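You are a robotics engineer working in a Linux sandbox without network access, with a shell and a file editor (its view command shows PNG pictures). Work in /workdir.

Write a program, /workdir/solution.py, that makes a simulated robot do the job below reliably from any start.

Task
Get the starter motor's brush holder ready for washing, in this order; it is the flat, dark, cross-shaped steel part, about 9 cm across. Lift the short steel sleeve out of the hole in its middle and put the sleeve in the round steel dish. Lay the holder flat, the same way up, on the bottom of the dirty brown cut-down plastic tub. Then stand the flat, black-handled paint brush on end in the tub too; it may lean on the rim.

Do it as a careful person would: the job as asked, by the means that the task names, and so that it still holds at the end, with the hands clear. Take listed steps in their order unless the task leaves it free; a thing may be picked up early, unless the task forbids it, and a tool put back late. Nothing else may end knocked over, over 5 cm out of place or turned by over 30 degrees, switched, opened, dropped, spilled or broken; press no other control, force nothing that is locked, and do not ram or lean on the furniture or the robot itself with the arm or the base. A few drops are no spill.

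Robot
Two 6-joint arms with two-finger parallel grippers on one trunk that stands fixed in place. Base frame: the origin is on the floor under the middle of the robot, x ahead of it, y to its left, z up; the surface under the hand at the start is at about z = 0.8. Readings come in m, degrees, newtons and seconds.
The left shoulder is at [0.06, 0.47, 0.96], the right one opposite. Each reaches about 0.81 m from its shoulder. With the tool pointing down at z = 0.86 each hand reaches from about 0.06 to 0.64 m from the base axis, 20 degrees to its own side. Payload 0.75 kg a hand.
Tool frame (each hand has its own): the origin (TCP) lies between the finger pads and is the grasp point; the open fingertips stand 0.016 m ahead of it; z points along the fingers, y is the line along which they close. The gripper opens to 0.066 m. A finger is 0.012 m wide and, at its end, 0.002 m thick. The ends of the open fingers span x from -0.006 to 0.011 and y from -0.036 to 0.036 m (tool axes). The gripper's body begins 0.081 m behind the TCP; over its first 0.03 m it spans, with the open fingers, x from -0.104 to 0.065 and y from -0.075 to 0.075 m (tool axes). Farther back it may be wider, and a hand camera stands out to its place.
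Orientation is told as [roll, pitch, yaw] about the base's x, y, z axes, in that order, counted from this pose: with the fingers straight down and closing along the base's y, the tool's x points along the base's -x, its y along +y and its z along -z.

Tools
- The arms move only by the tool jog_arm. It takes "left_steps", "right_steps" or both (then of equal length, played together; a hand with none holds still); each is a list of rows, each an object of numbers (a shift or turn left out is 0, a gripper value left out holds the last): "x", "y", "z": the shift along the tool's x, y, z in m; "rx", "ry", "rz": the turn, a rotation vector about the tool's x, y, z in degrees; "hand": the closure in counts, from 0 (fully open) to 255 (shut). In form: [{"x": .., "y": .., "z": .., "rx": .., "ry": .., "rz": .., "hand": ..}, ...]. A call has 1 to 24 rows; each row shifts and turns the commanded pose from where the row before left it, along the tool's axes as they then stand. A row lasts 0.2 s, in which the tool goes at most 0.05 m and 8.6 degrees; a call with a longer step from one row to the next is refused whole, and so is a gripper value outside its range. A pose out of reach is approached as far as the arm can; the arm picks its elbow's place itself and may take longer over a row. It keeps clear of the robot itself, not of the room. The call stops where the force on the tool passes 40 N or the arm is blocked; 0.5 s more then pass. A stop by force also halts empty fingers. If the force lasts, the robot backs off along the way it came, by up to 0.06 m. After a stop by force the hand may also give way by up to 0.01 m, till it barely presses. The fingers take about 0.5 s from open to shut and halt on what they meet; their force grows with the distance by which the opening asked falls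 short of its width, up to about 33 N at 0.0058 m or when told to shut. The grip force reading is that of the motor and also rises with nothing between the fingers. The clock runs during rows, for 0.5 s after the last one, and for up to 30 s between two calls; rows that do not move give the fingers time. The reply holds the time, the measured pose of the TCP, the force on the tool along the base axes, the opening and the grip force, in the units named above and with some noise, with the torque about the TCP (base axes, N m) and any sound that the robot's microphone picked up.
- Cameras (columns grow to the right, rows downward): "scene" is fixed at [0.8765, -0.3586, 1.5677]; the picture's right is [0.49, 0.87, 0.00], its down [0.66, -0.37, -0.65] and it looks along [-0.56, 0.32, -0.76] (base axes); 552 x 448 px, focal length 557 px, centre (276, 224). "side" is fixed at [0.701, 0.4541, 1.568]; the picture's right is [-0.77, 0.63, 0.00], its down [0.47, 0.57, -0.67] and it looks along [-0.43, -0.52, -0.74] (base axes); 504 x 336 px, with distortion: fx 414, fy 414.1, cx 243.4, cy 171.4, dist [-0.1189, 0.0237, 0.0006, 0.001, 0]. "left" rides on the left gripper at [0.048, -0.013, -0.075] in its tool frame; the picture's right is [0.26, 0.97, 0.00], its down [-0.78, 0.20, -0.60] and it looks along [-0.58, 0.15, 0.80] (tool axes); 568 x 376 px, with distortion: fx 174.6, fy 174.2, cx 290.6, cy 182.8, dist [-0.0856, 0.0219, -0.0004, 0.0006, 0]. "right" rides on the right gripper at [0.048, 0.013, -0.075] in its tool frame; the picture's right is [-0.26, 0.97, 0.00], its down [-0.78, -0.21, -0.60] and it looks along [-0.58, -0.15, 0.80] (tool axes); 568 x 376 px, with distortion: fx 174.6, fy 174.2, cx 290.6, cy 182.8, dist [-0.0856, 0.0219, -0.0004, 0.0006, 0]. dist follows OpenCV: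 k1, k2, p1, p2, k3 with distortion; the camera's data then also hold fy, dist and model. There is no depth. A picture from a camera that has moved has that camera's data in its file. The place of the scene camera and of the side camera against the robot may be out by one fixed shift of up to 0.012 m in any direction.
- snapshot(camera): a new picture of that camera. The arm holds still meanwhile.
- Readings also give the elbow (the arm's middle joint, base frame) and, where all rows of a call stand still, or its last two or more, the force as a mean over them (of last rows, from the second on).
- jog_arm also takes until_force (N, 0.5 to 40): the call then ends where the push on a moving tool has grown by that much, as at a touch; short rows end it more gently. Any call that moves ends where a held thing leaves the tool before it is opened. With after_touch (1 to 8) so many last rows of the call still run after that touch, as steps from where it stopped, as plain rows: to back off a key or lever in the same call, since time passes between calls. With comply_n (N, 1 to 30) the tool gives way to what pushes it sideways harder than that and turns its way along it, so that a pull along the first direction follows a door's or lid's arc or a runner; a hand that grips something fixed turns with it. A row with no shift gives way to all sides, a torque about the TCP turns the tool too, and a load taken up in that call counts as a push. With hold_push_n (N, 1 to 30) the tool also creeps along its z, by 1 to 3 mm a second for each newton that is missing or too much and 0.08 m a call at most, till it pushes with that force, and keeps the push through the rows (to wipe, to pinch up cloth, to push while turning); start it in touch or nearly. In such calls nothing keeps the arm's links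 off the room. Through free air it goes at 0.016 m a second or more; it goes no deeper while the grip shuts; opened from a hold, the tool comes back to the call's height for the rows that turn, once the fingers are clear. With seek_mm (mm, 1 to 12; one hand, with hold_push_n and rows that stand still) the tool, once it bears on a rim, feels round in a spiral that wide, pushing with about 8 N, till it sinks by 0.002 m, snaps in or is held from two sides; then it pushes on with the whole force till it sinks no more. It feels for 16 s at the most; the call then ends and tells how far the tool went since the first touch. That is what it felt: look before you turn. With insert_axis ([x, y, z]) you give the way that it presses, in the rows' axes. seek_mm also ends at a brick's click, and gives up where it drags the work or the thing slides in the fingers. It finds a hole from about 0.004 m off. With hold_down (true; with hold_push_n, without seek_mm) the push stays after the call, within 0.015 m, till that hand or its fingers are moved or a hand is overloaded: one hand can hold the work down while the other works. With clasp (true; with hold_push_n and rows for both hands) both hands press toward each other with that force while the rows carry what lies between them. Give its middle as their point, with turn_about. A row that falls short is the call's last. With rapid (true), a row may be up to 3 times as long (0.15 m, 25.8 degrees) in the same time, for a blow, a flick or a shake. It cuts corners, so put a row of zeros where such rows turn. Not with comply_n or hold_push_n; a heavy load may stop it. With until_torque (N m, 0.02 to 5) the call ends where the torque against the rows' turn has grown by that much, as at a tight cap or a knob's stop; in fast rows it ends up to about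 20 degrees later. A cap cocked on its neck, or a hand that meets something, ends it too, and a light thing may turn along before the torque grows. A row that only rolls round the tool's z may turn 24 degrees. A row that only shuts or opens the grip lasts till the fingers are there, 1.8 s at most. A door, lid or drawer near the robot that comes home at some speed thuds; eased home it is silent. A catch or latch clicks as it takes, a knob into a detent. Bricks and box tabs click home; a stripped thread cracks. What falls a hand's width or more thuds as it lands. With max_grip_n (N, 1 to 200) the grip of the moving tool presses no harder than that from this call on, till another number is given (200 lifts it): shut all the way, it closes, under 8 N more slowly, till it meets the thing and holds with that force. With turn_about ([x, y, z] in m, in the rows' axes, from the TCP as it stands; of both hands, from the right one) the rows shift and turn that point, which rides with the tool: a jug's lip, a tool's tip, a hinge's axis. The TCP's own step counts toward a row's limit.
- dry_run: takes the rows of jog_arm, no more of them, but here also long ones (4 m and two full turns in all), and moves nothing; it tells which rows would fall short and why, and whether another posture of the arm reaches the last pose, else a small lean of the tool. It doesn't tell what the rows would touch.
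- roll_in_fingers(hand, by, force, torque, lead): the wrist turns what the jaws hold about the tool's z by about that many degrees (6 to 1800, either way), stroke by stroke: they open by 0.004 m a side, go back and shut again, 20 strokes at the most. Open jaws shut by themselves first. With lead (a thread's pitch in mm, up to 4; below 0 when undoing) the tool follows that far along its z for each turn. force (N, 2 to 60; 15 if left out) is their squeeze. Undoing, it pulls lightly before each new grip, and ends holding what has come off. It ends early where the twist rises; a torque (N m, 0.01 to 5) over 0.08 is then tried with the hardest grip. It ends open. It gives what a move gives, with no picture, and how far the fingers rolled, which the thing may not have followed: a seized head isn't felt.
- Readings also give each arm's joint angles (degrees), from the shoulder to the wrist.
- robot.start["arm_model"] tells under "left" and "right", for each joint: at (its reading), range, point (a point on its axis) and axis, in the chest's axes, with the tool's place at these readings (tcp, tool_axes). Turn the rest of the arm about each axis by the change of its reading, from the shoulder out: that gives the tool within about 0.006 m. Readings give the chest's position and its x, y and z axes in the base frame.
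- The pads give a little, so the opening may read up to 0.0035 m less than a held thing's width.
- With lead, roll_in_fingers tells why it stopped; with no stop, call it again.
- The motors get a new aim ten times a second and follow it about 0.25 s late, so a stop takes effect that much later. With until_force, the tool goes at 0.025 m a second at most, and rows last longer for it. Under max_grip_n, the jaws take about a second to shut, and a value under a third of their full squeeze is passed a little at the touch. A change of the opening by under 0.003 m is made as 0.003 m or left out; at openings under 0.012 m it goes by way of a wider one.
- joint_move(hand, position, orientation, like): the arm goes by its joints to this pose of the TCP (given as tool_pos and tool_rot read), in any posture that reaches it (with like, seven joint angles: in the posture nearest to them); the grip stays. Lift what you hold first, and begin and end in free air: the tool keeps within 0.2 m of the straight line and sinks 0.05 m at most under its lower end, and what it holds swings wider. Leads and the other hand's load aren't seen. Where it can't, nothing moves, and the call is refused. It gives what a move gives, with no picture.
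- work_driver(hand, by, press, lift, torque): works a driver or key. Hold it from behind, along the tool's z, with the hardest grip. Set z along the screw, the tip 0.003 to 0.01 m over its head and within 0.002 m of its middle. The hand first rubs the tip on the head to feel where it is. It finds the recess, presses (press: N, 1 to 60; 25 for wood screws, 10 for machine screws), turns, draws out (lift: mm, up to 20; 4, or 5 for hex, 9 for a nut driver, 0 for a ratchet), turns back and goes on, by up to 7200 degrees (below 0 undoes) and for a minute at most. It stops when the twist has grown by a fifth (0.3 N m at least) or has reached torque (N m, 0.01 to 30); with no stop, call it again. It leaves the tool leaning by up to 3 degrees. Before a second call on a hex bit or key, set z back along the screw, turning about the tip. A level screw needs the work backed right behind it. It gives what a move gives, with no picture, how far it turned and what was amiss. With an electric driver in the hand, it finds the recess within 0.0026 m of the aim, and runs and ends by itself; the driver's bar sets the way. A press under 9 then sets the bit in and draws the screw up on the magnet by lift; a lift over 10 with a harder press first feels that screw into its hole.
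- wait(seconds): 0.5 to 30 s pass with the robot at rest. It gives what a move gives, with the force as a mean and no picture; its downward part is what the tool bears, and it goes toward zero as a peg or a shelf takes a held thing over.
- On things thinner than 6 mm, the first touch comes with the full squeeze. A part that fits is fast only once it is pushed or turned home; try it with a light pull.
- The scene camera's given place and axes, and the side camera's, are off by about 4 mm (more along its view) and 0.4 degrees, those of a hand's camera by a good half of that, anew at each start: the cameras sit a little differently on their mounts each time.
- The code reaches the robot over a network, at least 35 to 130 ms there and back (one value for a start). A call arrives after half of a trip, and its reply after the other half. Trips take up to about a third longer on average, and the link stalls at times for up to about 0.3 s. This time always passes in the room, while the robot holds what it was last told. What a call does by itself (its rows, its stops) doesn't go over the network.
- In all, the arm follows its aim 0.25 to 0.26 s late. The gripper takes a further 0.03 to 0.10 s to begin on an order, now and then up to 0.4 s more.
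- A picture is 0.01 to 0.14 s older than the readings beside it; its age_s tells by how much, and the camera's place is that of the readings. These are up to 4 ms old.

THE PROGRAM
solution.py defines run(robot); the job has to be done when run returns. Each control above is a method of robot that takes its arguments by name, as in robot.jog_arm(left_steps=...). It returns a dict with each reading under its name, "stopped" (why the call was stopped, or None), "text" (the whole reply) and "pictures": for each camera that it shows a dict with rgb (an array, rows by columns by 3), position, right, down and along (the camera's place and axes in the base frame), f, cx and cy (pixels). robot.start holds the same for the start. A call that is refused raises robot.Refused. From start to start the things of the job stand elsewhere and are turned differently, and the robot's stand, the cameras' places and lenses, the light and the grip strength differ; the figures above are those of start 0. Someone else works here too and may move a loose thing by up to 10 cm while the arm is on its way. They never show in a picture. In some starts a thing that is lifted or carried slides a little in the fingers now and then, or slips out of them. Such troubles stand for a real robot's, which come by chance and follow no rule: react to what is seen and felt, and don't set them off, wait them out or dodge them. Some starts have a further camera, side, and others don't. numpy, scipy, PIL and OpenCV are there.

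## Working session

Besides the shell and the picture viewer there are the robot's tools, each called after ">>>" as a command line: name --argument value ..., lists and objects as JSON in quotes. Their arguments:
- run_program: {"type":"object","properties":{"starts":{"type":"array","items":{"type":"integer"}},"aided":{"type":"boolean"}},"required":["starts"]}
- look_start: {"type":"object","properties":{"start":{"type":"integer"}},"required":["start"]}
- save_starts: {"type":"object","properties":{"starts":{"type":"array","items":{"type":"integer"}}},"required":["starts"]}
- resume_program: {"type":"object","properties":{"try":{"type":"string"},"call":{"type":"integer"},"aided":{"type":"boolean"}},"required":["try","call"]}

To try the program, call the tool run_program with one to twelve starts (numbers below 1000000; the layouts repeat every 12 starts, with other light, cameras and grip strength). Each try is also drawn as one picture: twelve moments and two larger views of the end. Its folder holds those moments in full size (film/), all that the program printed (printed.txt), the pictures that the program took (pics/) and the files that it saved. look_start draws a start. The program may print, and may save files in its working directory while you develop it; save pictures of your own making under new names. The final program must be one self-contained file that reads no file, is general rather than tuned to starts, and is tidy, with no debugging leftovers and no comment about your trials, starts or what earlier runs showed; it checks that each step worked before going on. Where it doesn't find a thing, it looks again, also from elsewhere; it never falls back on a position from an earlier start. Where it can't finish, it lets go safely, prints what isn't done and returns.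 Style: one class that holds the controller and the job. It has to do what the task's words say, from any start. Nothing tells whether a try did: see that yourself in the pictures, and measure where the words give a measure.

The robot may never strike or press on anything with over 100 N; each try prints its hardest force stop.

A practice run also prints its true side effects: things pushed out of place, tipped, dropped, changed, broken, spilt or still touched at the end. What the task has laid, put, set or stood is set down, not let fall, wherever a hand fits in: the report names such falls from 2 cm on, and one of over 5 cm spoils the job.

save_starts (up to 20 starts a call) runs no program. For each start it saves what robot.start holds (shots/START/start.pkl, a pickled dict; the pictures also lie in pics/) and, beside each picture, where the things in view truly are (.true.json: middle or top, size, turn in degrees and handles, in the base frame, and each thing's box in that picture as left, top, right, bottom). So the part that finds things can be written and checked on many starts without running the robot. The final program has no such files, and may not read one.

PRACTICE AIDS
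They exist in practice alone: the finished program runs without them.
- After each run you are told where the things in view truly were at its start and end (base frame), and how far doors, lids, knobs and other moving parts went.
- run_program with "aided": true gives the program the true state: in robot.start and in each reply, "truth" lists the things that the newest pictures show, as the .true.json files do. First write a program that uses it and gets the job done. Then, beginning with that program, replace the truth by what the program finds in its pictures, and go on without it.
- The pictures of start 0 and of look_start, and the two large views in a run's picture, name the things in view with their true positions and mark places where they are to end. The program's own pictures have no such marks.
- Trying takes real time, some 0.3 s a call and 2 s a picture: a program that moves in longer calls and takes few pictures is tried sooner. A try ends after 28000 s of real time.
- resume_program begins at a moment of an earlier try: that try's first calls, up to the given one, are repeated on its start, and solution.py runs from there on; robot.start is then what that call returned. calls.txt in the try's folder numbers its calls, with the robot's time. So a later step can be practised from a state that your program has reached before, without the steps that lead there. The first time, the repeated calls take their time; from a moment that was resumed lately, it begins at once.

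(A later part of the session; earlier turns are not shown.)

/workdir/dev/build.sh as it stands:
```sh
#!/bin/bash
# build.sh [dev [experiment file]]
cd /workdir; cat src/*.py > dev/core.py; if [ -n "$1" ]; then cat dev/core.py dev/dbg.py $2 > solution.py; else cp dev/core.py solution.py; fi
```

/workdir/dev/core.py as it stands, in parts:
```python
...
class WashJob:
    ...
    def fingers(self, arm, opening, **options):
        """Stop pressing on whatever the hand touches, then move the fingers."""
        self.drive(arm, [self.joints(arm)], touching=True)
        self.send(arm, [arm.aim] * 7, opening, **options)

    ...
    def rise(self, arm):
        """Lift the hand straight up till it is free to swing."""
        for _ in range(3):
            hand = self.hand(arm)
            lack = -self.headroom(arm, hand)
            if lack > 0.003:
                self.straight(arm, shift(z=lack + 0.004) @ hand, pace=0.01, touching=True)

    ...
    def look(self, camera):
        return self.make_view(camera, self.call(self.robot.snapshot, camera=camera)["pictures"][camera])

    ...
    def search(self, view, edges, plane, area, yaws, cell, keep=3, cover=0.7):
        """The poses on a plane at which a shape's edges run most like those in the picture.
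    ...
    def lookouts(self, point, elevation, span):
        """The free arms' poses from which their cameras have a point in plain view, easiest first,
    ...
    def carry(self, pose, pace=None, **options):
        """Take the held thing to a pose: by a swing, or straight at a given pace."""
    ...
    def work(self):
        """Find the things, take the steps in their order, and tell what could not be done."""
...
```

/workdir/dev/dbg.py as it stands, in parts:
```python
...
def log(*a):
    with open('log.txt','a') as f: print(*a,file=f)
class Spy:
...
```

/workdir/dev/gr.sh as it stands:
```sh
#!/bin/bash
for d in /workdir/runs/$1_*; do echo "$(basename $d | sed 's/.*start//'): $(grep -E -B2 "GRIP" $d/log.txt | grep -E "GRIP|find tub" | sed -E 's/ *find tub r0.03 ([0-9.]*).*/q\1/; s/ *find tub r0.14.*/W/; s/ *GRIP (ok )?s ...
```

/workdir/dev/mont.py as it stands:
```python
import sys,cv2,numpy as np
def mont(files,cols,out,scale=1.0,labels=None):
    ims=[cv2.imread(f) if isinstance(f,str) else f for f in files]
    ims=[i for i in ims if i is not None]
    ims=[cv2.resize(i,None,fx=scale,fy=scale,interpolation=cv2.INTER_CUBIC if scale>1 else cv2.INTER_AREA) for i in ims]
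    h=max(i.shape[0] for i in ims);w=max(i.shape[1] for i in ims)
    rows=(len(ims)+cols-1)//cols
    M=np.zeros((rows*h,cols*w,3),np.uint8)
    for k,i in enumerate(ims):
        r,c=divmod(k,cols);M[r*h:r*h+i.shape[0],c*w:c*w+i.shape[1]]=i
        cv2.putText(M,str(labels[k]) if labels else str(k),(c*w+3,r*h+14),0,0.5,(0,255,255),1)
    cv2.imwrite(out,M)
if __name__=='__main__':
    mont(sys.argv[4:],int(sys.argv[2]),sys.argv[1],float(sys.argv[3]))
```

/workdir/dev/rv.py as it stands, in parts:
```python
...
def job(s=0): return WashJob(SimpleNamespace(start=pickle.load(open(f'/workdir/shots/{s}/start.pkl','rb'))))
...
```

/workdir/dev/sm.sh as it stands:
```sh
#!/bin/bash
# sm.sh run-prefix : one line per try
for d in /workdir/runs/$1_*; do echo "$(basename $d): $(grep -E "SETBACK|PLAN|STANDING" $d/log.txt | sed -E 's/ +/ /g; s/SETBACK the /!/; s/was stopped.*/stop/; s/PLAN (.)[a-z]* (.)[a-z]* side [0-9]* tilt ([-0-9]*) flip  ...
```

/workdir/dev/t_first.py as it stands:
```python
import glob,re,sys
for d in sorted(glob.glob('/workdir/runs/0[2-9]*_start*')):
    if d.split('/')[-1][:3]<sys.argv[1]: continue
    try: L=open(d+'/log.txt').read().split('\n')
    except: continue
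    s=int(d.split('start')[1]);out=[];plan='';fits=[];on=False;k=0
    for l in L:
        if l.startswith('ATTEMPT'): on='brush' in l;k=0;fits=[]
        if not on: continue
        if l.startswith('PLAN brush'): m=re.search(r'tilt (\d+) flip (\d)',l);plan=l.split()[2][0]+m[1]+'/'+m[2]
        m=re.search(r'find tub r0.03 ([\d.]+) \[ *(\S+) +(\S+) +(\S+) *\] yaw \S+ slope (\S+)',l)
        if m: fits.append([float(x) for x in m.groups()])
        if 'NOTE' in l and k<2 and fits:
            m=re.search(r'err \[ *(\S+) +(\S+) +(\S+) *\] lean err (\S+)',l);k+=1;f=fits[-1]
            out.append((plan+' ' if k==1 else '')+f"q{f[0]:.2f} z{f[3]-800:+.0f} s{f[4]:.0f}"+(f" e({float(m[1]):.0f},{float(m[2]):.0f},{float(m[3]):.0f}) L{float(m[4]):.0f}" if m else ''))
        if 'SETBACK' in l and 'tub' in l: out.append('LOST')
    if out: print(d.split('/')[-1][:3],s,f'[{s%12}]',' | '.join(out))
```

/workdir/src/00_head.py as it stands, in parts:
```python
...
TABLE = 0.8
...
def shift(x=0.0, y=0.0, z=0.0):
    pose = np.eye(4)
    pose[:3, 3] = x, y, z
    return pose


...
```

>>> run_program --starts '[166,130,118,140,117,110]' --aided true

```text
start 166: the program ran to its end; ended at 200 s after 103 calls; force stops 0; side effects: none; picture: runs/049_start166/film.png
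truly, at the start (base frame, m): keeper sleeve middle [0.41, -0.05, 0.809], turned -90.0 degrees; dish top [0.448, 0.187, 0.814], turned 129.0 degrees; brush holder middle [0.41, -0.05, 0.806], turned -90.0 degrees; wash tub top [0.518, -0.106, 0.804], turned 1.0 degrees; paint brush middle [0.418, -0.274, 0.806], turned 32.0 degrees; cut-down tub middle [0.518, -0.106, 0.837], turned 1.0 degrees; steel parts dish middle [0.448, 0.187, 0.821], turned 129.0 degrees
truly, at the end (base frame, m): keeper sleeve middle [0.446, 0.186, 0.823], turned -60.0 degrees; dish top [0.448, 0.187, 0.814], turned 129.0 degrees; brush holder middle [0.531, -0.092, 0.81], turned -75.0 degrees; wash tub top [0.521, -0.102, 0.804], turned 4.0 degrees; paint brush middle [0.495, -0.146, 0.9], turned 63.0 degrees; cut-down tub middle [0.521, -0.102, 0.837], turned 4.0 degrees; steel parts dish middle [0.448, 0.187, 0.821], turned 129.0 degrees
truly, parts that move: centre plate turns from 0 (shut) to 360 (open) degrees: 0 at the start, 0 to 0 on the way, 0 at the end; shift fork turns from 0 (shut) to 22 (open) degrees: -0 at the start, -0 to -0 on the way, -0 at the end; drive pinion slides from 0 (shut) to 15 (open) mm: -0 at the start, -0 to -0 on the way, -0 at the end; tester switch turns from -18 (shut) to 18 (open) degrees: -17.9 at the start, -17.9 to -17.9 on the way, -17.9 at the end; spring coil slides from 0 (shut) to 5 (open) mm: 0 at the start, 0 to 0 on the way, 0 at the end
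Setback: the brush has to be taken in another grasp.
Setback: the brush has slid in the fingers.

start 130: the program ran to its end; ended at 198 s after 104 calls; force stops 0; side effects: none; picture: runs/049_start130/film.png
truly, at the start (base frame, m): keeper sleeve middle [0.41, -0.05, 0.809], turned -90.0 degrees; dish top [0.448, 0.187, 0.814], turned 129.0 degrees; brush holder middle [0.41, -0.05, 0.806], turned -90.0 degrees; wash tub top [0.518, -0.106, 0.804], turned 1.0 degrees; paint brush middle [0.419, -0.274, 0.806], turned 32.0 degrees; cut-down tub middle [0.518, -0.106, 0.837], turned 1.0 degrees; steel parts dish middle [0.448, 0.187, 0.821], turned 129.0 degrees; scrap of emery cloth middle [0.662, -0.215, 0.806], its own corners [[0.646, -0.172, 0.805], [0.642, -0.257, 0.807], [0.679, -0.258, 0.806], [0.682, -0.174, 0.807]], 94% lying open
truly, at the end (base frame, m): keeper sleeve middle [0.447, 0.185, 0.823], turned -61.0 degrees; dish top [0.448, 0.187, 0.814], turned 129.0 degrees; brush holder middle [0.529, -0.095, 0.81], turned -73.0 degrees; wash tub top [0.521, -0.106, 0.804], turned 1.0 degrees; paint brush middle [0.498, -0.152, 0.9], turned 76.0 degrees; cut-down tub middle [0.521, -0.106, 0.837], turned 1.0 degrees; steel parts dish middle [0.448, 0.187, 0.821], turned 129.0 degrees
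truly, parts that move: centre plate turns from 0 (shut) to 360 (open) degrees: 0 at the start, 0 to 0 on the way, 0 at the end; shift fork turns from 0 (shut) to 22 (open) degrees: -0 at the start, -0 to -0 on the way, -0 at the end; drive pinion slides from 0 (shut) to 15 (open) mm: -0 at the start, -0 to -0 on the way, -0 at the end; spring coil slides from 0 (shut) to 5 (open) mm: 0 at the start, 0 to 0 on the way, 0 at the end
Setback: the brush has to be taken in another grasp.

start 118: the program ran to its end; ended at 201 s after 104 calls; force stops 0; side effects: none; picture: runs/049_start118/film.png
truly, at the start (base frame, m): keeper sleeve middle [0.41, -0.05, 0.809], turned -90.0 degrees; dish top [0.448, 0.187, 0.814], turned 129.0 degrees; brush holder middle [0.41, -0.05, 0.806], turned -90.0 degrees; wash tub top [0.518, -0.106, 0.804], turned 1.0 degrees; paint brush middle [0.419, -0.274, 0.806], turned 32.0 degrees; cut-down tub middle [0.518, -0.106, 0.837], turned 1.0 degrees; steel parts dish middle [0.448, 0.187, 0.821], turned 129.0 degrees; scrap of emery cloth middle [0.662, -0.215, 0.806], its own corners [[0.646, -0.172, 0.805], [0.642, -0.257, 0.807], [0.679, -0.258, 0.806], [0.682, -0.174, 0.807]], 94% lying open; carbon brush middle [0.678, -0.308, 0.811], turned -80.0 degrees; carbon brush middle [0.69, -0.272, 0.811], turned 10.0 degrees; starter armature middle [0.741, -0.11, 0.834], turned -131.0 degrees; solenoid plunger middle [0.722, -0.205, 0.813], turned -80.0 degrees
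truly, at the end (base frame, m): keeper sleeve middle [0.448, 0.185, 0.823], turned -60.0 degrees; dish top [0.448, 0.187, 0.814], turned 129.0 degrees; brush holder middle [0.525, -0.086, 0.81], turned -79.0 degrees; wash tub top [0.514, -0.094, 0.804], turned -4.0 degrees; paint brush middle [0.487, -0.137, 0.9], turned 61.0 degrees; cut-down tub middle [0.514, -0.094, 0.837], turned -4.0 degrees; steel parts dish middle [0.448, 0.187, 0.821], turned 129.0 degrees
truly, parts that move: centre plate turns from 0 (shut) to 360 (open) degrees: 0 at the start, 0 to 0 on the way, 0 at the end; shift fork turns from 0 (shut) to 22 (open) degrees: -0 at the start, -0 to -0 on the way, -0 at the end; drive pinion slides from 0 (shut) to 15 (open) mm: -0 at the start, -0 to -0 on the way, -0 at the end; tester switch turns from -18 (shut) to 18 (open) degrees: -17.9 at the start, -17.9 to -17.9 on the way, -17.9 at the end; spring coil slides from 0 (shut) to 5 (open) mm: 0 at the start, 0 to 0 on the way, 0 at the end
Setback: the holder has been moved.
Setback: the brush has to be taken in another grasp.

start 140: the program ran to its end; ended at 239 s after 124 calls; force stops 0; side effects: none; picture: runs/049_start140/film.png
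truly, at the start (base frame, m): keeper sleeve middle [0.46, 0.0, 0.809], turned -90.0 degrees; dish top [0.525, 0.21, 0.814], turned -122.0 degrees; brush holder middle [0.46, 0.0, 0.806], turned -90.0 degrees; paint brush middle [0.469, -0.268, 0.806], turned -174.0 degrees; cut-down tub middle [0.584, -0.056, 0.837], turned -9.0 degrees; steel parts dish middle [0.525, 0.21, 0.821], turned -122.0 degrees
truly, at the end (base frame, m): keeper sleeve middle [0.525, 0.205, 0.823], turned -56.0 degrees; dish top [0.525, 0.21, 0.814], turned -122.0 degrees; brush holder middle [0.59, -0.043, 0.81], turned -60.0 degrees; paint brush middle [0.566, -0.103, 0.9], turned 70.0 degrees; cut-down tub middle [0.585, -0.056, 0.837], turned -9.0 degrees; steel parts dish middle [0.525, 0.21, 0.821], turned -122.0 degrees
truly, parts that move: centre plate turns from 0 (shut) to 360 (open) degrees: 0 at the start, 0 to 0 on the way, 0 at the end; shift fork turns from 0 (shut) to 22 (open) degrees: -0 at the start, -0 to -0 on the way, -0 at the end; drive pinion slides from 0 (shut) to 15 (open) mm: -0 at the start, -0 to -0 on the way, -0 at the end; spring coil slides from 0 (shut) to 5 (open) mm: 0 at the start, 0 to 0 on the way, 0 at the end
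Setback: the holder has been moved.
Setback: the holder has to be taken in another grasp.
Setback: the brush has to be taken in another grasp.

start 117: the program ran to its end; ended at 156 s after 87 calls; force stops 0; side effects: none; picture: runs/049_start117/film.png
truly, at the start (base frame, m): keeper sleeve middle [0.41, -0.05, 0.809], turned -90.0 degrees; dish top [0.517, 0.22, 0.814], turned -38.0 degrees; brush holder middle [0.41, -0.05, 0.806], turned -90.0 degrees; paint brush middle [0.432, -0.306, 0.806], turned -43.0 degrees; cut-down tub middle [0.55, -0.03, 0.837], turned -90.0 degrees; steel parts dish middle [0.517, 0.22, 0.821], turned -38.0 degrees; scrap of emery cloth middle [0.662, -0.215, 0.806], its own corners [[0.646, -0.172, 0.805], [0.642, -0.257, 0.807], [0.679, -0.258, 0.806], [0.682, -0.174, 0.807]], 94% lying open; carbon brush middle [0.678, -0.308, 0.811], turned -80.0 degrees; carbon brush middle [0.69, -0.272, 0.811], turned 10.0 degrees; starter armature middle [0.741, -0.11, 0.834], turned -131.0 degrees; solenoid plunger middle [0.722, -0.205, 0.813], turned -80.0 degrees
truly, at the end (base frame, m): keeper sleeve middle [0.52, 0.215, 0.823], turned -71.0 degrees; dish top [0.517, 0.22, 0.814], turned -38.0 degrees; brush holder middle [0.559, -0.007, 0.81], turned -50.0 degrees; paint brush middle [0.534, -0.064, 0.901], turned 73.0 degrees; cut-down tub middle [0.552, -0.018, 0.837], turned -88.0 degrees; steel parts dish middle [0.517, 0.22, 0.821], turned -38.0 degrees
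truly, parts that move: centre plate turns from 0 (shut) to 360 (open) degrees: 0 at the start, 0 to 0 on the way, 0 at the end; shift fork turns from 0 (shut) to 22 (open) degrees: -0 at the start, -0 to -0 on the way, -0 at the end; drive pinion slides from 0 (shut) to 15 (open) mm: -0 at the start, -0 to -0 on the way, -0 at the end; tester switch turns from -18 (shut) to 18 (open) degrees: -17.9 at the start, -17.9 to -17.9 on the way, -17.9 at the end; growler switch turns from -18 (shut) to 18 (open) degrees: -17.9 at the start, -17.9 to -17.9 on the way, -17.9 at the end; spring coil slides from 0 (shut) to 5 (open) mm: 0 at the start, 0 to 0 on the way, 0 at the end; spray trigger turns from 0 (shut) to 16 (open) degrees: -0 at the start, -0 to -0 on the way, -0 at the end
Setback: the holder has been moved.

start 110: the program ran to its end; ended at 152 s after 85 calls; force stops 0; side effects: none; picture: runs/049_start110/film.png
truly, at the start (base frame, m): keeper sleeve middle [0.36, -0.1, 0.809], turned -90.0 degrees; dish top [0.332, 0.104, 0.814], turned -26.0 degrees; brush holder middle [0.36, -0.1, 0.806], turned -90.0 degrees; wash tub top [0.5, -0.08, 0.804], turned -90.0 degrees; paint brush middle [0.349, -0.359, 0.806], turned 153.0 degrees; cut-down tub middle [0.5, -0.08, 0.837], turned -90.0 degrees; steel parts dish middle [0.332, 0.104, 0.821], turned -26.0 degrees; scrap of emery cloth middle [0.612, -0.265, 0.806], its own corners [[0.596, -0.222, 0.805], [0.592, -0.307, 0.807], [0.629, -0.308, 0.806], [0.632, -0.224, 0.807]], 94% lying open; carbon brush middle [0.628, -0.358, 0.811], turned -80.0 degrees; carbon brush middle [0.64, -0.322, 0.811], turned 10.0 degrees; solenoid plunger middle [0.672, -0.255, 0.813],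 turned -80.0 degrees; starter armature middle [0.691, -0.16, 0.834], turned -131.0 degrees; shift fork middle [0.717, -0.138, 0.868], turned to -0.0 degrees (shut 0.0, open 22.0); shaft cap middle [0.734, -0.27, 0.811], turned -90.0 degrees; rubber ring middle [0.722, -0.233, 0.806], turned -90.0 degrees; centre plate middle [0.707, -0.141, 0.839], turned to 0.0 degrees (shut 0.0, open 360.0)
truly, at the end (base frame, m): keeper sleeve middle [0.335, 0.1, 0.823], turned -29.0 degrees; dish top [0.332, 0.104, 0.814], turned -26.0 degrees; brush holder middle [0.511, -0.077, 0.81], turned -68.0 degrees; wash tub top [0.498, -0.078, 0.804], turned -88.0 degrees; paint brush middle [0.449, -0.067, 0.901], turned -12.0 degrees; cut-down tub middle [0.498, -0.078, 0.837], turned -88.0 degrees; steel parts dish middle [0.332, 0.104, 0.821], turned -26.0 degrees; tester switch middle [0.618, 0.432, 0.824], turned to -17.9 degrees (shut -18.0, open 18.0); carbon brush middle [0.628, -0.358, 0.811], turned -80.0 degrees; scrap of emery cloth middle [0.612, -0.265, 0.806], its own corners [[0.596, -0.222, 0.805], [0.592, -0.307, 0.807], [0.629, -0.308, 0.806], [0.632, -0.224, 0.807]], 94% lying open; carbon brush middle [0.64, -0.322, 0.811], turned 10.0 degrees; new carbon brush middle [0.62, 0.57, 0.807], turned -50.0 degrees
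truly, parts that move: shift fork turns from 0 (shut) to 22 (open) degrees: -0 at the start, -0 to -0 on the way, -0 at the end; centre plate turns from 0 (shut) to 360 (open) degrees: 0 at the start, 0 to 0 on the way, 0 at the end; tester switch turns from -18 (shut) to 18 (open) degrees: -17.9 at the start, -17.9 to -17.9 on the way, -17.9 at the end; drive pinion slides from 0 (shut) to 15 (open) mm: -0 at the start, -0 to -0 on the way, -0 at the end; spring coil slides from 0 (shut) to 5 (open) mm: 0 at the start, 0 to 0 on the way, 0 at the end; spray trigger turns from 0 (shut) to 16 (open) degrees: -0 at the start, -0 to -0 on the way, -0 at the end
```

```bash
cd /workdir; python dev/t_drag.py 049; dev/gr.sh 049 | cut -c1-420; dev/sm.sh 049; python dev/t_first.py 049; grep -A3 SEAT runs/049_start166/log.txt | grep -E "SEAT|NOTE"
```

```text
049 110 [2] holder 0 across 9 lean 6 total 3 az 173 q3 -49>-55 q4 61 aside -0,-4,-3,-2,0 end 14
049 117 [9] holder 6 across 9 lean 13 total 11 az -111 q3 46>53 q4 46 aside 2,0,5 end 13
049 118 [10] holder 9 across 7 lean 9 total 13 az -119 q3 47>67 q4 33 aside 9,6,5 end 17
049 130 [10] holder 0 across 10 lean 12 total 3 az -110 q3 53>66 q4 43 aside 9,10,9,8,6 end 17
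049 140 [8] holder 0 across 7 lean 6 total 1 az -107 q3 40>52 q4 44 aside -1,1,-0,1 end 16
049 166 [10] holder 3 across 5 lean 7 total 5 az -124 q3 50>43 q4 39 aside 3,5,6,5 end 17
110: q1.79  16/141a-0 T 19/144a-1 L-9 f42 z2 t0 | q1.81  21/140a-4 T 25/143a-4 L-2 f31 z-1 t0 | q1.73  31/140a-3 T 35/143a-3 L2 f30 z0 t0 | q1.71  41/140a-2 T 45/142a-2 L7 f28 z0 t0 | q1.62  43/139a0 T 48/142a2 L9 f27 z0 t0  => 104 0.804
117: q1.78  24/138a2 T 28/143a-1 L-5 f40 z0 t0 | q1.82  32/138a0 T 35/143a-3 L3 f28 z0 t0 | q1.76  43/138a5 T 47/142a2 L8 f28 z0 t0  => 103 0.804
118: q1.88  25/143a9 T 28/146a5 L-4 f38 z3 t0 | q1.86  33/140a6 T 36/143a1 L5 f24 z0 t0 | q1.86  43/140a5 T 46/142a0 L9 f25 z-1 t0  => 107 0.803
130: q1.91  24/146a9 T 30/147a9 L-2 f35 z4 t0 | q1.91  29/143a10 T 35/144a10 L5 f23 z1 t0 | q1.84  39/142a9 T 43/142a9 L10 f19 z1 t0 | q1.86  45/141a8 T 51/141a8 L14 f18 z1 t0 | q1.84  45/141a6 T 52/141a6 L14 f19 z1 t0  => 107 0.803
140: q1.86  25/136a-1 T 28/142a0 L-6 f42 z-1 t0 | q1.85  29/136a1 T 31/143a1 L3 f24 z0 t0 | q1.83  40/136a-0 T 42/142a0 L8 f23 z0 t0 | q1.81  44/135a1 T 47/141a1 L10 f23 z0 t0  => 106 0.804
166: q1.84  21/140a3 T 25/146a-1 L-7 f42 z3 t0 | q1.86  23/138a5 T 23/143a0 L0 f23 z0 t0 | q1.92  34/138a6 T 37/143a2 L6 f23 z0 t0 | q1.89  39/138a5 T 42/142a0 L8 f23 z-1 t0  => 107 0.803
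049_start110: sr28f0(0.01,0.02);hr26f1(0.01,0.01);br35f1(0.02,0.00);L17q1.40;
049_start117: sl28f0(0.31,0.01);hr30f1(0.01,0.00);!holder has been moved;hr30f1(0.28,0.00);br35f1(0.02,0.00);L18q1.36;
049_start118: sl28f0(0.14,0.01);hr26f1(0.01,0.01);!holder has been moved;hr30f1(0.29,0.00);br17f0(0.05,inf);!brush has to be taken in another grasp;br35f1(0.25,0.00);L17q1.39;
049_start130: sl28f0(0.07,0.01);hr26f1(0.01,0.01);br17f0(0.07,inf);!brush has to be taken in another grasp;br35f1(0.24,0.00);L17q1.40;
049_start140: sl28f0(0.09,0.01);hr30f1(0.35,0.00);!holder has been moved;hl26f1(0.02,23.28);!holder has to be taken in another grasp;hr30f1(0.62,0.00);br17f1(0.24,inf);!brush has to be taken in another grasp;br35f1(0.01,0.00);L18q1.30;
049_start166: sl20f0(0.10,0.00);hr26f1(0.01,0.00);br17f0(0.07,inf);!brush has to be taken in another grasp;br35f1(0.26,0.00);!brush has slid in the fingers;L13q1.45;
049 110 [2] r35/1 q1.84 z+8 s2 e(3,3,0) L1 | q1.77 z+8 s2 e(-0,3,-3) L2
049 117 [9] r35/1 q1.82 z-4 s6 e(-3,10,6) L-4 | q1.68 z+10 s7 e(-1,2,-5) L-2
049 118 [10] r35/1 q1.74 z+26 s7 e(-9,2,-2) L-0 | q1.69 z+11 s7 e(0,3,-3) L-2
049 130 [10] r35/1 q1.85 z+30 s7 e(-3,3,-1) L-2 | q1.52 z+17 s6 e(9,4,-3) L-2
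049 140 [8] r35/1 q1.82 z+7 s2 e(2,1,-8) L0 | q1.86 z+7 s2 e(2,2,-7) L1
049 166 [10] r35/1 q1.77 z+26 s7 e(-11,1,3) L1 | q1.72 z+12 s6 e(-4,0,2) L1
   SEAT tilt 44 [ 4.8 -1.2  7.2  0.7  9.1 -0.2]
   SEAT tilt 44 [ 4.8 -1.2  7.2  0.7  9.1 -0.2]
   NOTE foot r 130.1 z 73.8 az -81 lean -5.0 | centre err [-11.4   1.4   2.9] lean err 1.0
   SEAT tilt 44 [ 4.8 -1.2  7.2  0.7  9.1 -0.2]
   NOTE foot r 15.4 z 43.7 az -119 lean 2.2 | centre err [-4.   0.5  2.2] lean err 1.2
```

```bash
cd /workdir; cat > dev/e15.py <<'E'
class Droop(Dev):
    done=False
    def pick(s,name,P):
        super().pick(name,P);L=s.load
        if name=='brush' and L.grasp.roll and L.grasp.tilt>20 and not s.done:
            s.done=True;x=s.places['tub'][1,3];h=0.075 if x>-0.07 else 0.09
            s.carry(shift(z=h)@s.places['brush'],0.01)
            s.fingers(L.arm,0.0125,max_grip_n=2);s.robot.wait(seconds=1.5);s.fingers(L.arm,0,max_grip_n=25);log('DROOPED');s.rise(L.arm)
def run(robot):
    s=Droop(Spy(robot));s.work();s.look('scene')
E
dev/build.sh dev dev/e15.py
```

```text
(no output)
```

>>> run_program --starts '[112,110]' --aided true

```text
start 112: the program ran to its end; ended at 221 s after 109 calls; force stops 0; side effects: none; picture: runs/050_start112/film.png
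truly, at the start (base frame, m): keeper sleeve middle [0.41, 0.0, 0.809], turned -90.0 degrees; dish top [0.383, 0.245, 0.814], turned 50.0 degrees; brush holder middle [0.41, 0.0, 0.806], turned -90.0 degrees; paint brush middle [0.496, -0.145, 0.806], turned -24.0 degrees; cut-down tub middle [0.55, 0.02, 0.837], turned -90.0 degrees; steel parts dish middle [0.383, 0.245, 0.821], turned 50.0 degrees
truly, at the end (base frame, m): keeper sleeve middle [0.383, 0.244, 0.823], turned -58.0 degrees; dish top [0.383, 0.245, 0.814], turned 50.0 degrees; brush holder middle [0.564, 0.001, 0.81], turned -43.0 degrees; paint brush middle [0.535, 0.052, 0.902], turned -67.0 degrees; cut-down tub middle [0.554, 0.009, 0.837], turned -89.0 degrees; steel parts dish middle [0.383, 0.245, 0.821], turned 50.0 degrees
truly, parts that move: centre plate turns from 0 (shut) to 360 (open) degrees: 0 at the start, 0 to 0 on the way, 0 at the end; shift fork turns from 0 (shut) to 22 (open) degrees: -0 at the start, -0 to -0 on the way, -0 at the end; drive pinion slides from 0 (shut) to 15 (open) mm: -0 at the start, -0 to -0 on the way, -0 at the end; spring coil slides from 0 (shut) to 5 (open) mm: 0 at the start, 0 to 0 on the way, 0 at the end; spray trigger turns from 0 (shut) to 16 (open) degrees: -0 at the start, -0 to -0 on the way, -0 at the end; tester switch turns from -18 (shut) to 18 (open) degrees: -17.9 at the start, -17.9 to -17.9 on the way, -17.9 at the end
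Setback: the brush has slid in the fingers.
Setback: the brush has to be taken in another grasp.

start 110: the program ran to its end; ended at 196 s after 111 calls; force stops 0; side effects: none; picture: runs/050_start110/film.png
truly, at the start (base frame, m): keeper sleeve middle [0.36, -0.1, 0.809], turned -90.0 degrees; dish top [0.332, 0.104, 0.814], turned -26.0 degrees; brush holder middle [0.36, -0.1, 0.806], turned -90.0 degrees; wash tub top [0.5, -0.08, 0.804], turned -90.0 degrees; paint brush middle [0.349, -0.359, 0.806], turned 153.0 degrees; cut-down tub middle [0.5, -0.08, 0.837], turned -90.0 degrees; steel parts dish middle [0.332, 0.104, 0.821], turned -26.0 degrees; scrap of emery cloth middle [0.612, -0.265, 0.806], its own corners [[0.596, -0.222, 0.805], [0.592, -0.307, 0.807], [0.629, -0.308, 0.806], [0.632, -0.224, 0.807]], 94% lying open; carbon brush middle [0.628, -0.358, 0.811], turned -80.0 degrees; carbon brush middle [0.64, -0.322, 0.811], turned 10.0 degrees; solenoid plunger middle [0.672, -0.255, 0.813], turned -80.0 degrees; starter armature middle [0.691, -0.16, 0.834], turned -131.0 degrees; shift fork middle [0.717, -0.138, 0.868], turned to -0.0 degrees (shut 0.0, open 22.0); shaft cap middle [0.734, -0.27, 0.811], turned -90.0 degrees; rubber ring middle [0.722, -0.233, 0.806], turned -90.0 degrees; centre plate middle [0.707, -0.141, 0.839], turned to 0.0 degrees (shut 0.0, open 360.0)
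truly, at the end (base frame, m): keeper sleeve middle [0.335, 0.103, 0.823], turned -29.0 degrees; dish top [0.332, 0.104, 0.814], turned -26.0 degrees; brush holder middle [0.504, -0.084, 0.81], turned -86.0 degrees; wash tub top [0.49, -0.084, 0.804], turned -89.0 degrees; paint brush middle [0.448, -0.105, 0.902], turned 29.0 degrees; cut-down tub middle [0.49, -0.084, 0.837], turned -89.0 degrees; steel parts dish middle [0.332, 0.104, 0.821], turned -26.0 degrees; tester switch middle [0.618, 0.432, 0.824], turned to -17.9 degrees (shut -18.0, open 18.0); carbon brush middle [0.628, -0.358, 0.811], turned -80.0 degrees; scrap of emery cloth middle [0.612, -0.265, 0.806], its own corners [[0.596, -0.222, 0.805], [0.592, -0.307, 0.807], [0.629, -0.308, 0.806], [0.632, -0.224, 0.807]], 94% lying open; carbon brush middle [0.64, -0.322, 0.811], turned 10.0 degrees; new carbon brush middle [0.62, 0.57, 0.807], turned -50.0 degrees
truly, parts that move: shift fork turns from 0 (shut) to 22 (open) degrees: -0 at the start, -0 to -0 on the way, -0 at the end; centre plate turns from 0 (shut) to 360 (open) degrees: 0 at the start, 0 to 0 on the way, 0 at the end; tester switch turns from -18 (shut) to 18 (open) degrees: -17.9 at the start, -17.9 to -17.9 on the way, -17.9 at the end; drive pinion slides from 0 (shut) to 15 (open) mm: -0 at the start, -0 to -0 on the way, -0 at the end
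Setback: the right arm was stopped: stopped in row 7 (right hand): the held thing left the tool; the commanded pose is now the measured one.
Setback: the holder slipped out of the fingers.
Setback: the brush has slid in the fingers.
```

```bash
cd /workdir; for s in 112 110; do echo == $s; sed -n '/DROOPED/,$p' runs/050_start$s/log.txt | grep -v -E "TRUE holder|look|find" | sed -E 's/ w 0.0.*//; s/ +/ /g; s/ q \[.*\] F/ F/' | cut -c1-130 | head -$((s==112?48:22)); done; python dev/t_drag.py 050
```

```text
== 112
DROOPED
 TRUE brush [0.521, -0.082, 0.978] yaw 22.0 tilt 109 z [0.882, 1.073]
 65 swing r t126 at [ 507. -85. 1021.] err [-2.2 2.2 -4.2] [-0.1 0.6 -0.2] F [1.4, 3.0, -6.6]
 SEAT tilt 69 [ 0. -0.6 -2. 0.3 33.9 -0.2]
SETBACK the brush has slid in the fingers
ATTEMPT brush
 TRUE brush [0.52, -0.082, 0.985] yaw 23.0 tilt 109 z [0.889, 1.081]
 67 straight r t128 at [ 506. -85. 1028.] err [-0.5 -0. -2.3] [0. 0.5 0.2] F [0.7, -0.6, -9.3]
 TRUE brush [0.467, -0.071, 0.917] yaw -31.0 tilt 33 z [0.857, 0.977]
 68 swing r t133 at [438. -50. 947.] err [1.3 0.5 1.1] [-0.1 -0.2 0.1] F [-11.4, -22.1, -3.5]
 TRUE brush [0.468, -0.071, 0.856] yaw -31.0 tilt 33 z [0.797, 0.915]
 69 straight r t137 at [438. -48. 885.] err [1.6 2.3 3.9] [0.4 0. 0.5] F [1.1, 5.0, 6.0]
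 TRUE brush [0.457, -0.067, 0.806] yaw -30.0 tilt 1 z [0.798, 0.815]
 70 straight r t143 at [420. -39. 810.] err [4.7 1.1 7.9] [0.5 0.3 0.6] F [0.6, -1.5, 7.7]
 72 grip 0.040 r t146 at [421. -38. 810.] err [0.5 0.6 0.1] [0.3 0.2 0.2] F [7.2, 15.9, -1.4]
 73 straight r t148 at [421. -38. 865.] err [ 0.5 0.6 -0.4] [-0.2 -0. -0.1] F [-0.1, -2.1, -8.8]
SETBACK the brush has to be taken in another grasp
ATTEMPT brush
PLAN brush left side 0 tilt 35 flip 1 pick 0.04 place 0.00
 74 swing r t154 at [ 280. -398. 1028.] err [-0.1 1.6 -1.8] [-0.5 0. -0.1] F [11.6, 5.3, 4.4]
 76 swing l t161 at [448. -54. 934.] err [2.2 0.1 3.8] [ 0.2 0.6 -0.2] F [-11.3, 18.3, -1.4]
 78 straight l t164 at [445. -55. 850.] err [ 1. -1.3 0.2] [0.2 0.4 0.1] F [1.5, -1.5, 5.4]
 80 straight l t166 at [425. -47. 818.] err [ 0.9 -0.4 0.4] [0.1 0.2 0. ] F [10.9, -20.4, -5.6]
 82 straight l t169 at [423. -50. 803.] err [-0.1 -1.1 3.4] [0.2 0.3 0. ] F [-7.2, 10.5, 8.0]
 84 grip 0.000 l t172 at [424. -50. 804.] err [ 1.1 -0.7 1.3] [-0. 0.1 0.2] F [-2.9, 6.1, 0.3]
 TRUE brush [0.456, -0.069, 0.833] yaw -30.0 tilt 1 z [0.826, 0.84]
 85 straight l t175 at [424. -51. 830.] err [ 1. -2.5 1. ] [ 0.3 0.1 -0.1] F [1.9, -3.2, -10.0]
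 TRUE brush [0.457, -0.07, 0.887] yaw -30.0 tilt 1 z [0.879, 0.894]
 86 straight l t177 at [424. -52. 884.] err [ 0.5 -1.4 0.8] [0. 0. 0.1] F [1.4, -2.5, -8.5]
 TRUE brush [0.437, 0.062, 0.991] yaw 114.0 tilt 77 z [0.893, 1.089]
 87 swing l t182 at [ 440. 53. 1023.] err [-2.9 -1.2 -3.5] [0.4 0.7 0.4] F [15.5, -13.7, 1.1]
 SEAT tilt 35 [-0. 0. -0. -0. 0. -0.]
 NOTE foot r 133.0 z 85.4 az 151 lean -12.6 | centre err [ 4. 2.4 -5.5] lean err 0.4
 TRUE brush [0.542, 0.026, 1.009] yaw 114.0 tilt 82 z [0.911, 1.108]
 89 straight l t186 at [ 544. 19. 1041.] err [ 0.4 -2.1 0.9] [ 0. -0.1 0.1] F [-22.7, 14.8, -7.8]
 TRUE brush [0.542, 0.03, 0.938] yaw 116.0 tilt 82 z [0.839, 1.037]
 90 straight l t188 at [543. 22. 970.] err [-1.3 -1. -0.5] [ 0.3 0.2 -0.2] F [2.6, -2.9, 5.4]
 SEAT tilt 35 [-0. 0. -0. -0. 0. -0.]
 NOTE foot r 27.4 z 32.7 az 116 lean -8.4 | centre err [-0.2 0.6 -3.9] lean err -0.4
 TRUE brush [0.538, 0.054, 0.929] yaw 126.0 tilt 85 z [0.83, 1.028]
 TRUE tub [0.548, 0.022, 0.837] yaw -92.0 tilt 0 z [0.8, 0.874]
 92 straight l t192 at [538. 48. 961.] err [-0.7 -1.9 -1.9] [ 0. 0. -0.2] F [19.1, -12.8, -2.0]
 NOTE foot r 44.5 z 22.1 az 112 lean -5.0 | centre err [-3.7 1.2 -4.7] lean err -0.0
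 TRUE brush [0.539, 0.054, 0.902] yaw 128.0 tilt 85 z [0.803, 1.002]
 93 straight l t195 at [538. 48. 935.] err [-0.8 -1.5 1.1] [ 0.1 -0.3 -0.4] F [1.3, -0.7, 6.8]
 NOTE foot r 43.2 z -3.9 az 113 lean -4.7 | centre err [-4.5 0.4 -3.7] lean err 0.3
 94 straight l t196 at [539. 47. 935.] err [-0.1 -2.4 5.9] [ 0. -0.9 -0.4] F [1.7, -1.5, 9.9]
 NOTE foot r 40.7 z -4.2 az 113 lean -4.1 | centre err [-3.7 -1. -3.9] lean err 0.9
== 110
DROOPED
 TRUE brush [0.409, -0.137, 0.99] yaw -22.0 tilt 103 z [0.893, 1.088]
 85 swing r t156 at [ 402. -131. 1032.] err [-0.5 2. 2.2] [-0.3 -0.4 0.3] F [-0.6, -1.3, -8.9]
 SEAT tilt 62 [ 2.3 -0.2 -5.7 -0.6 27. 1. ]
SETBACK the brush has slid in the fingers
ATTEMPT brush
 TRUE brush [0.402, -0.035, 0.991] yaw 23.0 tilt 103 z [0.893, 1.089]
 87 swing r t159 at [ 394. -38. 1030.] err [-0.6 0.8 2.1] [ 0.3 -0.4 0.6] F [0.6, 3.1, 7.7]
 SEAT tilt 62 [ 2.3 -0.2 -5.7 -0.6 27. 1. ]
 NOTE foot r 87.3 z 85.7 az 141 lean 15.3 | centre err [ 8.6 1.9 -6.4] lean err 2.3
 TRUE brush [0.464, -0.097, 1.01] yaw 58.0 tilt 93 z [0.911, 1.11]
 89 straight r t162 at [ 462. -101. 1049.] err [-1.7 -1.7 -2.8] [-0.1 0.4 -0. ] F [-15.2, -13.0, -9.7]
 TRUE brush [0.469, -0.097, 0.943] yaw 51.0 tilt 93 z [0.843, 1.042]
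 90 straight r t165 at [466. -98. 981.] err [ 1.1 0.7 -0.5] [0.2 0. 0.1] F [1.7, 2.8, 7.2]
 SEAT tilt 62 [ 2.3 -0.2 -5.7 -0.6 27. 1. ]
 NOTE foot r 21.6 z 36.0 az -153 lean 6.3 | centre err [ 5.7 2.3 -5.1] lean err 3.3
 TRUE brush [0.465, -0.099, 0.932] yaw -158.0 tilt 82 z [0.833, 1.031]
 TRUE tub [0.49, -0.084, 0.837] yaw -89.0 tilt 0 z [0.8, 0.874]
 92 straight r t167 at [469. -99. 971.] err [ 0.2 -1.2 0.5] [ 0.2 -0. -0. ] F [-16.2, -14.4, -5.9]
 NOTE foot r 46.4 z 24.4 az -148 lean -5.0 | centre err [-7.1 -5. -5.4] lean err 3.0
 TRUE brush [0.467, -0.097, 0.903] yaw -160.0 tilt 83 z [0.804, 1.002]
 93 straight r t170 at [471. -97. 942.] err [0.9 0.9 0.5] [-0.1 -0.4 -0. ] F [4.0, 3.8, 6.0]
050 110 [2] holder 3 across 17 lean 3 total 11 az -148 q3 -13>-7 q4 57 aside -2,-1,-1,-1 end 10
050 112 [4] holder 0 across 3 lean 13 total 10 az 112 q3 32>45 q4 39 aside 4,1,1 end 9
```

```bash
cd /workdir; cat runs/0[2-9]*/printed.txt 2>/dev/null | grep -E "Setback|Not done" | sed -E 's/row [0-9]+/row N/; s/; the commanded.*//' | sort | uniq -c | sort -rn | head -30; ls -d runs/0[2-9]* | wc -l; for d in $(grep -l "slipped out" runs/0[1-9]*/printed.txt); do echo "$(dirname $d | sed 's/runs.//') $(grep -o "the [a-z]* slipped" $d | tr '\n' ' ') $(grep -c "Not done" $d) $(grep -B3 -m1 "left the tool" $(dirname $d)/log.txt 2>/dev/null| grep -E "swing|straight" | tail -1 | cut -c1-45)"; done
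```

```text
     29 Setback: the brush has to be taken in another grasp.
     22 Setback: the holder has been moved.
     21 Setback: neither hand can get at the brush.
     19 Setback: the holder was not found.
     13 Setback: the tub is not where it was.
     11 Setback: the right arm was stopped: stopped in row N (right hand): the held thing left the tool
     10 Setback: the holder slipped out of the fingers.
     10 Setback: the brush was not seen in its place.
      8 Not done: the brush is not in its place in the tub.
      7 Setback: the fingers missed the brush.
      6 Setback: the holder had to be turned over.
      4 Setback: the brush was not found.
      3 Setback: the holder is not where it was.
      3 Setback: the brush has slid in the fingers.
      3 Not done: the holder is not in its place in the tub.
      2 Setback: the upturned holder slipped out of the fingers.
      2 Setback: the holder has to be taken in another grasp.
      1 Setback: the left arm was stopped: stopped in row N (left hand): the held thing left the tool
      1 Setback: the brush slipped out of the fingers.
      1 Setback: the brush is not where it was.
124
010_start1 the brush slipped  0  79 swing    r t163 at [ 402. -292.  845.] er
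010_start6 the brush slipped  0  82 swing    r t172 at [ 303. -101.  862.] er
015_start48 the brush slipped  0  98 swing    r t207 at [487. -28. 924.] err [
015_start51 the holder slipped the brush slipped  0 
015_start53 the holder slipped the holder slipped the brush slipped  1  42 straight r t91 at [374.  21. 895.] err [-
015_start55 the holder slipped  2 
016_start62 the holder slipped  0  33 straight r t70 at [389. -93. 830.] err [-
016_start66 the holder slipped  0  49 swing    r t102 at [436. -50. 900.] err [
016_start68 the holder slipped  0  33 straight r t69 at [486.  -1. 830.] err [-
016_start71 the holder slipped  0  32 straight l t69 at [412. -24. 833.] err [ 
017_start66 the holder slipped  0  48 straight r t102 at [ 327. -102.  847.] er
017_start71 the holder slipped  0  33 straight l t70 at [413. -22. 868.] err [ 
018_start72 the sleeve slipped  0 
018_start73 the sleeve slipped  3 
018_start74 the sleeve slipped  3 
018_start75 the sleeve slipped  0 
018_start76 the sleeve slipped  0 
018_start77 the sleeve slipped  3 
019_start89 the holder slipped  0  34 straight r t74 at [376. -91. 873.] err [0
021_start108 the holder slipped the holder slipped  0 
029_start126 the holder slipped  0  34 straight r t72 at [392. -65. 870.] err [ 
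031_start144 the holder slipped  2 
031_start150 the holder slipped  0 
032_start140 the holder slipped  0  38 straight r t71 at [411.  99. 860.] err [-
035_start140 the brush slipped  0 138 straight r t303 at [655. -35. 948.] err [
040_start125 the holder slipped  2  35 swing    r t69 at [485. -76. 901.] err [-
045_start110  0  61 straight r t135 at [354. -78. 900.] err [
045_start118  0  34 straight r t71 at [378. -64. 826.] err [ 
046_start167 the holder slipped  0 
046_start168 the holder slipped  0 
050_start110 the holder slipped  0  33 straight r t61 at [ 389. -103.  882.] err
```

```bash
cd /workdir; grep -E "TRUE holder|SETBACK" runs/040_start125/log.txt | cut -c1-130 | head -12; grep -E "TRUE tub" runs/040_start125/log.txt | head -3; for d in $(grep -l "held thing left" runs/0[1-9]*/log.txt); do echo "$(dirname $d | sed 's/runs.//') $(grep -B2 -A12 -m1 "SETBACK.*left the tool" $d | grep "TRUE holder" | tail -1 | sed 's/ *TRUE holder//')"; done; ls runs/040_start125/pics/*.png | sed 's/.*\///' | tr '\n' ' '
```

```text
         TRUE holder [0.36, -0.1, 0.806] yaw -90.0 tilt 0 z [0.8, 0.813]
         TRUE holder [0.362, -0.098, 0.806] yaw -90.0 tilt 0 z [0.8, 0.813]
         TRUE holder [0.36, -0.102, 0.832] yaw -90.0 tilt 1 z [0.825, 0.839]
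         TRUE holder [0.359, -0.104, 0.867] yaw -91.0 tilt 1 z [0.859, 0.874]
         TRUE holder [0.441, -0.079, 0.837] yaw -91.0 tilt 91 z [0.8, 0.874]
SETBACK the right arm was stopped: stopped in row 7 (right hand): the held thing left the tool; the commanded pose is now the meas
SETBACK the holder slipped out of the fingers
SETBACK the holder was not found
SETBACK the holder was not found
SETBACK the holder was not found
SETBACK the holder was not found
SETBACK the holder was not found
         TRUE tub [0.5, -0.08, 0.837] yaw -90.0 tilt 0 z [0.8, 0.874]
         TRUE tub [0.503, -0.079, 0.837] yaw -91.0 tilt 0 z [0.8, 0.874]
010_start1 
010_start6 
015_start48 
015_start53  [0.383, 0.021, 0.806] yaw -99.0 tilt 0 z [0.8, 0.813]
016_start62  [0.361, -0.095, 0.806] yaw -89.0 tilt 0 z [0.8, 0.813]
016_start66 
016_start68  [0.46, 0.003, 0.806] yaw -91.0 tilt 0 z [0.8, 0.813]
016_start71  [0.407, -0.006, 0.806] yaw -94.0 tilt 0 z [0.8, 0.813]
017_start66  [0.302, -0.092, 0.806] yaw -91.0 tilt 0 z [0.8, 0.813]
017_start71  [0.41, -0.003, 0.806] yaw -91.0 tilt 0 z [0.8, 0.813]
019_start89  [0.388, -0.105, 0.806] yaw -94.0 tilt 0 z [0.8, 0.813]
026_start101 
029_start126  [0.375, -0.053, 0.806] yaw -85.0 tilt 0 z [0.8, 0.813]
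032_start140  [0.409, 0.079, 0.806] yaw -77.0 tilt 0 z [0.8, 0.813]
035_start140 
040_start125 
045_start110  [0.325, -0.083, 0.806] yaw 25.0 tilt 180 z [0.8, 0.813]
045_start118 
050_start110 
000_left.png 000_right.png 000_scene.png 000_side.png 004_left.png 007_left.png 009_left.png 018_left.png 021_left.png 027_left.png 033_right.png 035_right.png 038_right.png 048_right.png 051_right.png 055_right.png 057_right.png 060_scene.png 061_right.png 062_left.png 063_side.png 065_right.png 068_right.png 070_right.png 073_right.png 075_right.png 078_right.png 082_left.png 084_left.png 087_left.png 091_right.png 093_right.png 096_right.png 098_scene.png 099_right.png 100_left.png 101_side.png 103_right.png 105_right.png 108_right.png 110_right.png 112_right.png 115_right.png 118_left.png 121_left.png 123_left.png 127_right.png 130_right.png 132_right.png 134_scene.png 135_right.png 136_left.png 137_side.png 139_right.png 141_right.png 143_right.png 146_right.png 148_right.png 150_right.png 154_left.png 156_left.png 158_left.png 162_right.png 164_right.png 166_right.png 169_scene.png 170_right.png 171_left.png 172_side.png 174_right.png 176_right.png 178_right.png 180_right.png 183_right.png 185_right.png 188_left.png 190_left.png 193_left.png 196_right.png 199_right.png 201_right.png 203_scene.png 204_right.png 205_left.png 206_side.png 208_right.png 210_right.png 212_right.png 214_right.png 216_right.png 219_right.png 222_left.png 224_left.png 226_left.png 230_right.png 232_right.png 234_right.png 236_scene.png 237_right.png 238_left.png 239_side.png 241_right.png 243_right.png 245_right.png 247_right.png 249_right.png 251_right.png 255_left.png 257_left.png 259_scene.png 
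```

```bash
cd /workdir; cat > dev/t_q.py <<'E'
import glob,re,sys,collections,numpy as np
D=collections.defaultdict(list)
for d in sorted(glob.glob('/workdir/runs/0[2-9]*_start*')):
    r=d.split('/')[-1][:3]
    if r<'025': continue
    try: L=open(d+'/log.txt').read().split('\n')
    except: continue
    s=int(d.split('start')[1]);step=None;k=collections.Counter()
    for l in L:
        if l.startswith('ATTEMPT'): step=l.split()[1];k.clear()
        m=re.search(r'find (\w+) r0.03 ([\d.]+) \[ *(\S+) +(\S+) +(\S+) *\] yaw \S+ slope (\S+)',l)
        if m and step:
            k[m[1]]+=1
            if k[m[1]]<=3: D[(step,m[1],k[m[1]])].append((float(m[2]),float(m[5])-800,float(m[6]),s,r))
for key in sorted(D):
    A=D[key];G=[a for a in A if a[0]>1.1];q=np.array([a[0] for a in G]);z=np.array([a[1] for a in G])
    if len(G)>5: print(key,len(A),'lost',len(A)-len(G),'q',np.percentile(q,[0,10,50]).round(2),'z',np.percentile(z,[0,10,50,90,100]).round(0),'slope',max(a[2] for a in G),'worst',[(a[3],a[3]%12,a[0],round(a[1])) for a in sorted(G)[:3]])
E
python dev/t_q.py
```

```text
('brush', 'brush', 1) 109 lost 1 q [1.19 1.48 1.61] z [-25. -13.  -5.  58.  94.] slope 61.6 worst [(166, 10, 1.19, 66), (119, 11, 1.28, 93), (119, 11, 1.28, 94)]
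('brush', 'brush', 2) 108 lost 0 q [1.25 1.43 1.58] z [-20. -11.  -5.  58.  90.] slope 61.6 worst [(166, 10, 1.25, 74), (101, 5, 1.34, 82), (119, 11, 1.37, 90)]
('brush', 'brush', 3) 108 lost 0 q [1.14 1.4  1.52] z [-19. -10.  -4.  58.  90.] slope 61.4 worst [(166, 10, 1.14, 67), (101, 5, 1.2, 76), (101, 5, 1.27, 80)]
('brush', 'tub', 1) 96 lost 3 q [1.12 1.48 1.78] z [-9. -5.  4. 24. 30.] slope 7.6 worst [(166, 10, 1.12, 24), (166, 10, 1.22, 20), (130, 10, 1.33, 28)]
('brush', 'tub', 2) 94 lost 2 q [1.14 1.48 1.7 ] z [-7. -1.  5. 14. 18.] slope 7.4 worst [(140, 8, 1.14, 1), (116, 8, 1.22, 3), (116, 8, 1.24, 3)]
('brush', 'tub', 3) 92 lost 2 q [1.13 1.45 1.63] z [-16.  -4.   7.  16.  29.] slope 7.6 worst [(119, 11, 1.13, -11), (122, 2, 1.3, 13), (140, 8, 1.33, -1)]
('holder', 'holder', 1) 85 lost 1 q [1.8  1.82 1.86] z [-10.  -8.  -1.   4.   7.] slope 4.4 worst [(130, 10, 1.8, -9), (130, 10, 1.81, -9), (130, 10, 1.82, -9)]
('holder', 'holder', 2) 84 lost 8 q [1.78 1.86 1.88] z [-9. -8. -0.  4.  7.] slope 4.6 worst [(110, 2, 1.78, 3), (140, 8, 1.84, 4), (110, 2, 1.85, 2)]
('holder', 'holder', 3) 76 lost 0 q [1.8  1.84 1.86] z [-6. -5.  0.  3.  6.] slope 5.4 worst [(112, 4, 1.8, -4), (118, 10, 1.82, -6), (119, 11, 1.83, 2)]
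('holder', 'tub', 1) 91 lost 1 q [1.67 1.74 1.82] z [-10.  -5.   1.   3.   7.] slope 3.4 worst [(137, 5, 1.67, 4), (126, 6, 1.69, -1), (144, 0, 1.7, 3)]
('holder', 'tub', 2) 90 lost 0 q [1.57 1.67 1.76] z [-10.  -4.   1.   5.   8.] slope 7.3 worst [(113, 5, 1.57, 6), (144, 0, 1.6, 2), (135, 3, 1.61, -1)]
('holder', 'tub', 3) 81 lost 0 q [1.64 1.77 1.84] z [-3. -2.  1.  3.  8.] slope 7.5 worst [(144, 0, 1.64, 3), (125, 5, 1.71, 3), (110, 2, 1.74, 2)]
('sleeve', 'dish', 1) 73 lost 0 q [1.35 1.46 1.57] z [-8. -3. -0.  4.  4.] slope 6.1 worst [(131, 11, 1.35, 2), (117, 9, 1.4, -2), (115, 7, 1.42, -8)]
('sleeve', 'dish', 2) 73 lost 0 q [1.25 1.31 1.46] z [-5. -3. -0.  3.  4.] slope 5.1 worst [(117, 9, 1.25, -2), (122, 2, 1.26, 1), (127, 7, 1.26, 4)]
('sleeve', 'dish', 3) 73 lost 0 q [1.34 1.45 1.52] z [-4. -3.  0.  4.  6.] slope 5.8 worst [(140, 8, 1.34, 0), (140, 8, 1.38, 0), (133, 1, 1.39, -4)]
('sleeve', 'holder', 1) 73 lost 0 q [1.83 1.85 1.87] z [-8. -4.  1.  4.  5.] slope 6.1 worst [(115, 7, 1.83, -8), (133, 1, 1.84, -4), (140, 8, 1.85, 1)]
('sleeve', 'holder', 2) 73 lost 0 q [1.79 1.81 1.84] z [-6. -4.  0.  4.  4.] slope 5.8 worst [(133, 1, 1.79, -4), (110, 2, 1.79, 3), (110, 2, 1.79, 3)]
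('sleeve', 'holder', 3) 73 lost 0 q [1.71 1.73 1.8 ] z [-6. -4.  0.  4.  4.] slope 5.9 worst [(127, 7, 1.71, -2), (133, 1, 1.72, -4), (121, 1, 1.72, -3)]
```

```bash
cd /workdir; cat > /tmp/t.py <<'E'
import sys;sys.path.insert(0,'/workdir/dev')
from rv import *
j=job(0)
for t in((.5,-.08),(.55,.02),(.584,-.056)):
    o=[]
    for z in(0,.01,.02,.03):
        j.places={'tub':shift(*t,TABLE+z),'dish':shift(.4,.2,TABLE)}
        o.append([len({a for _,a,_ in j.lookouts((*t,TABLE+h),e,s)}) for h,e,s in((.04,72,.17),(.1,35,.26),(0,70,.26))])
    print(t,o)
E
python /tmp/t.py
```

```text
(0.5, -0.08) [[10, 9, 9], [0, 9, 9], [0, 9, 9], [0, 9, 9]]
(0.55, 0.02) [[6, 7, 7], [0, 7, 7], [0, 7, 7], [0, 7, 7]]
(0.584, -0.056) [[3, 7, 7], [0, 7, 7], [0, 7, 7], [0, 7, 7]]
```

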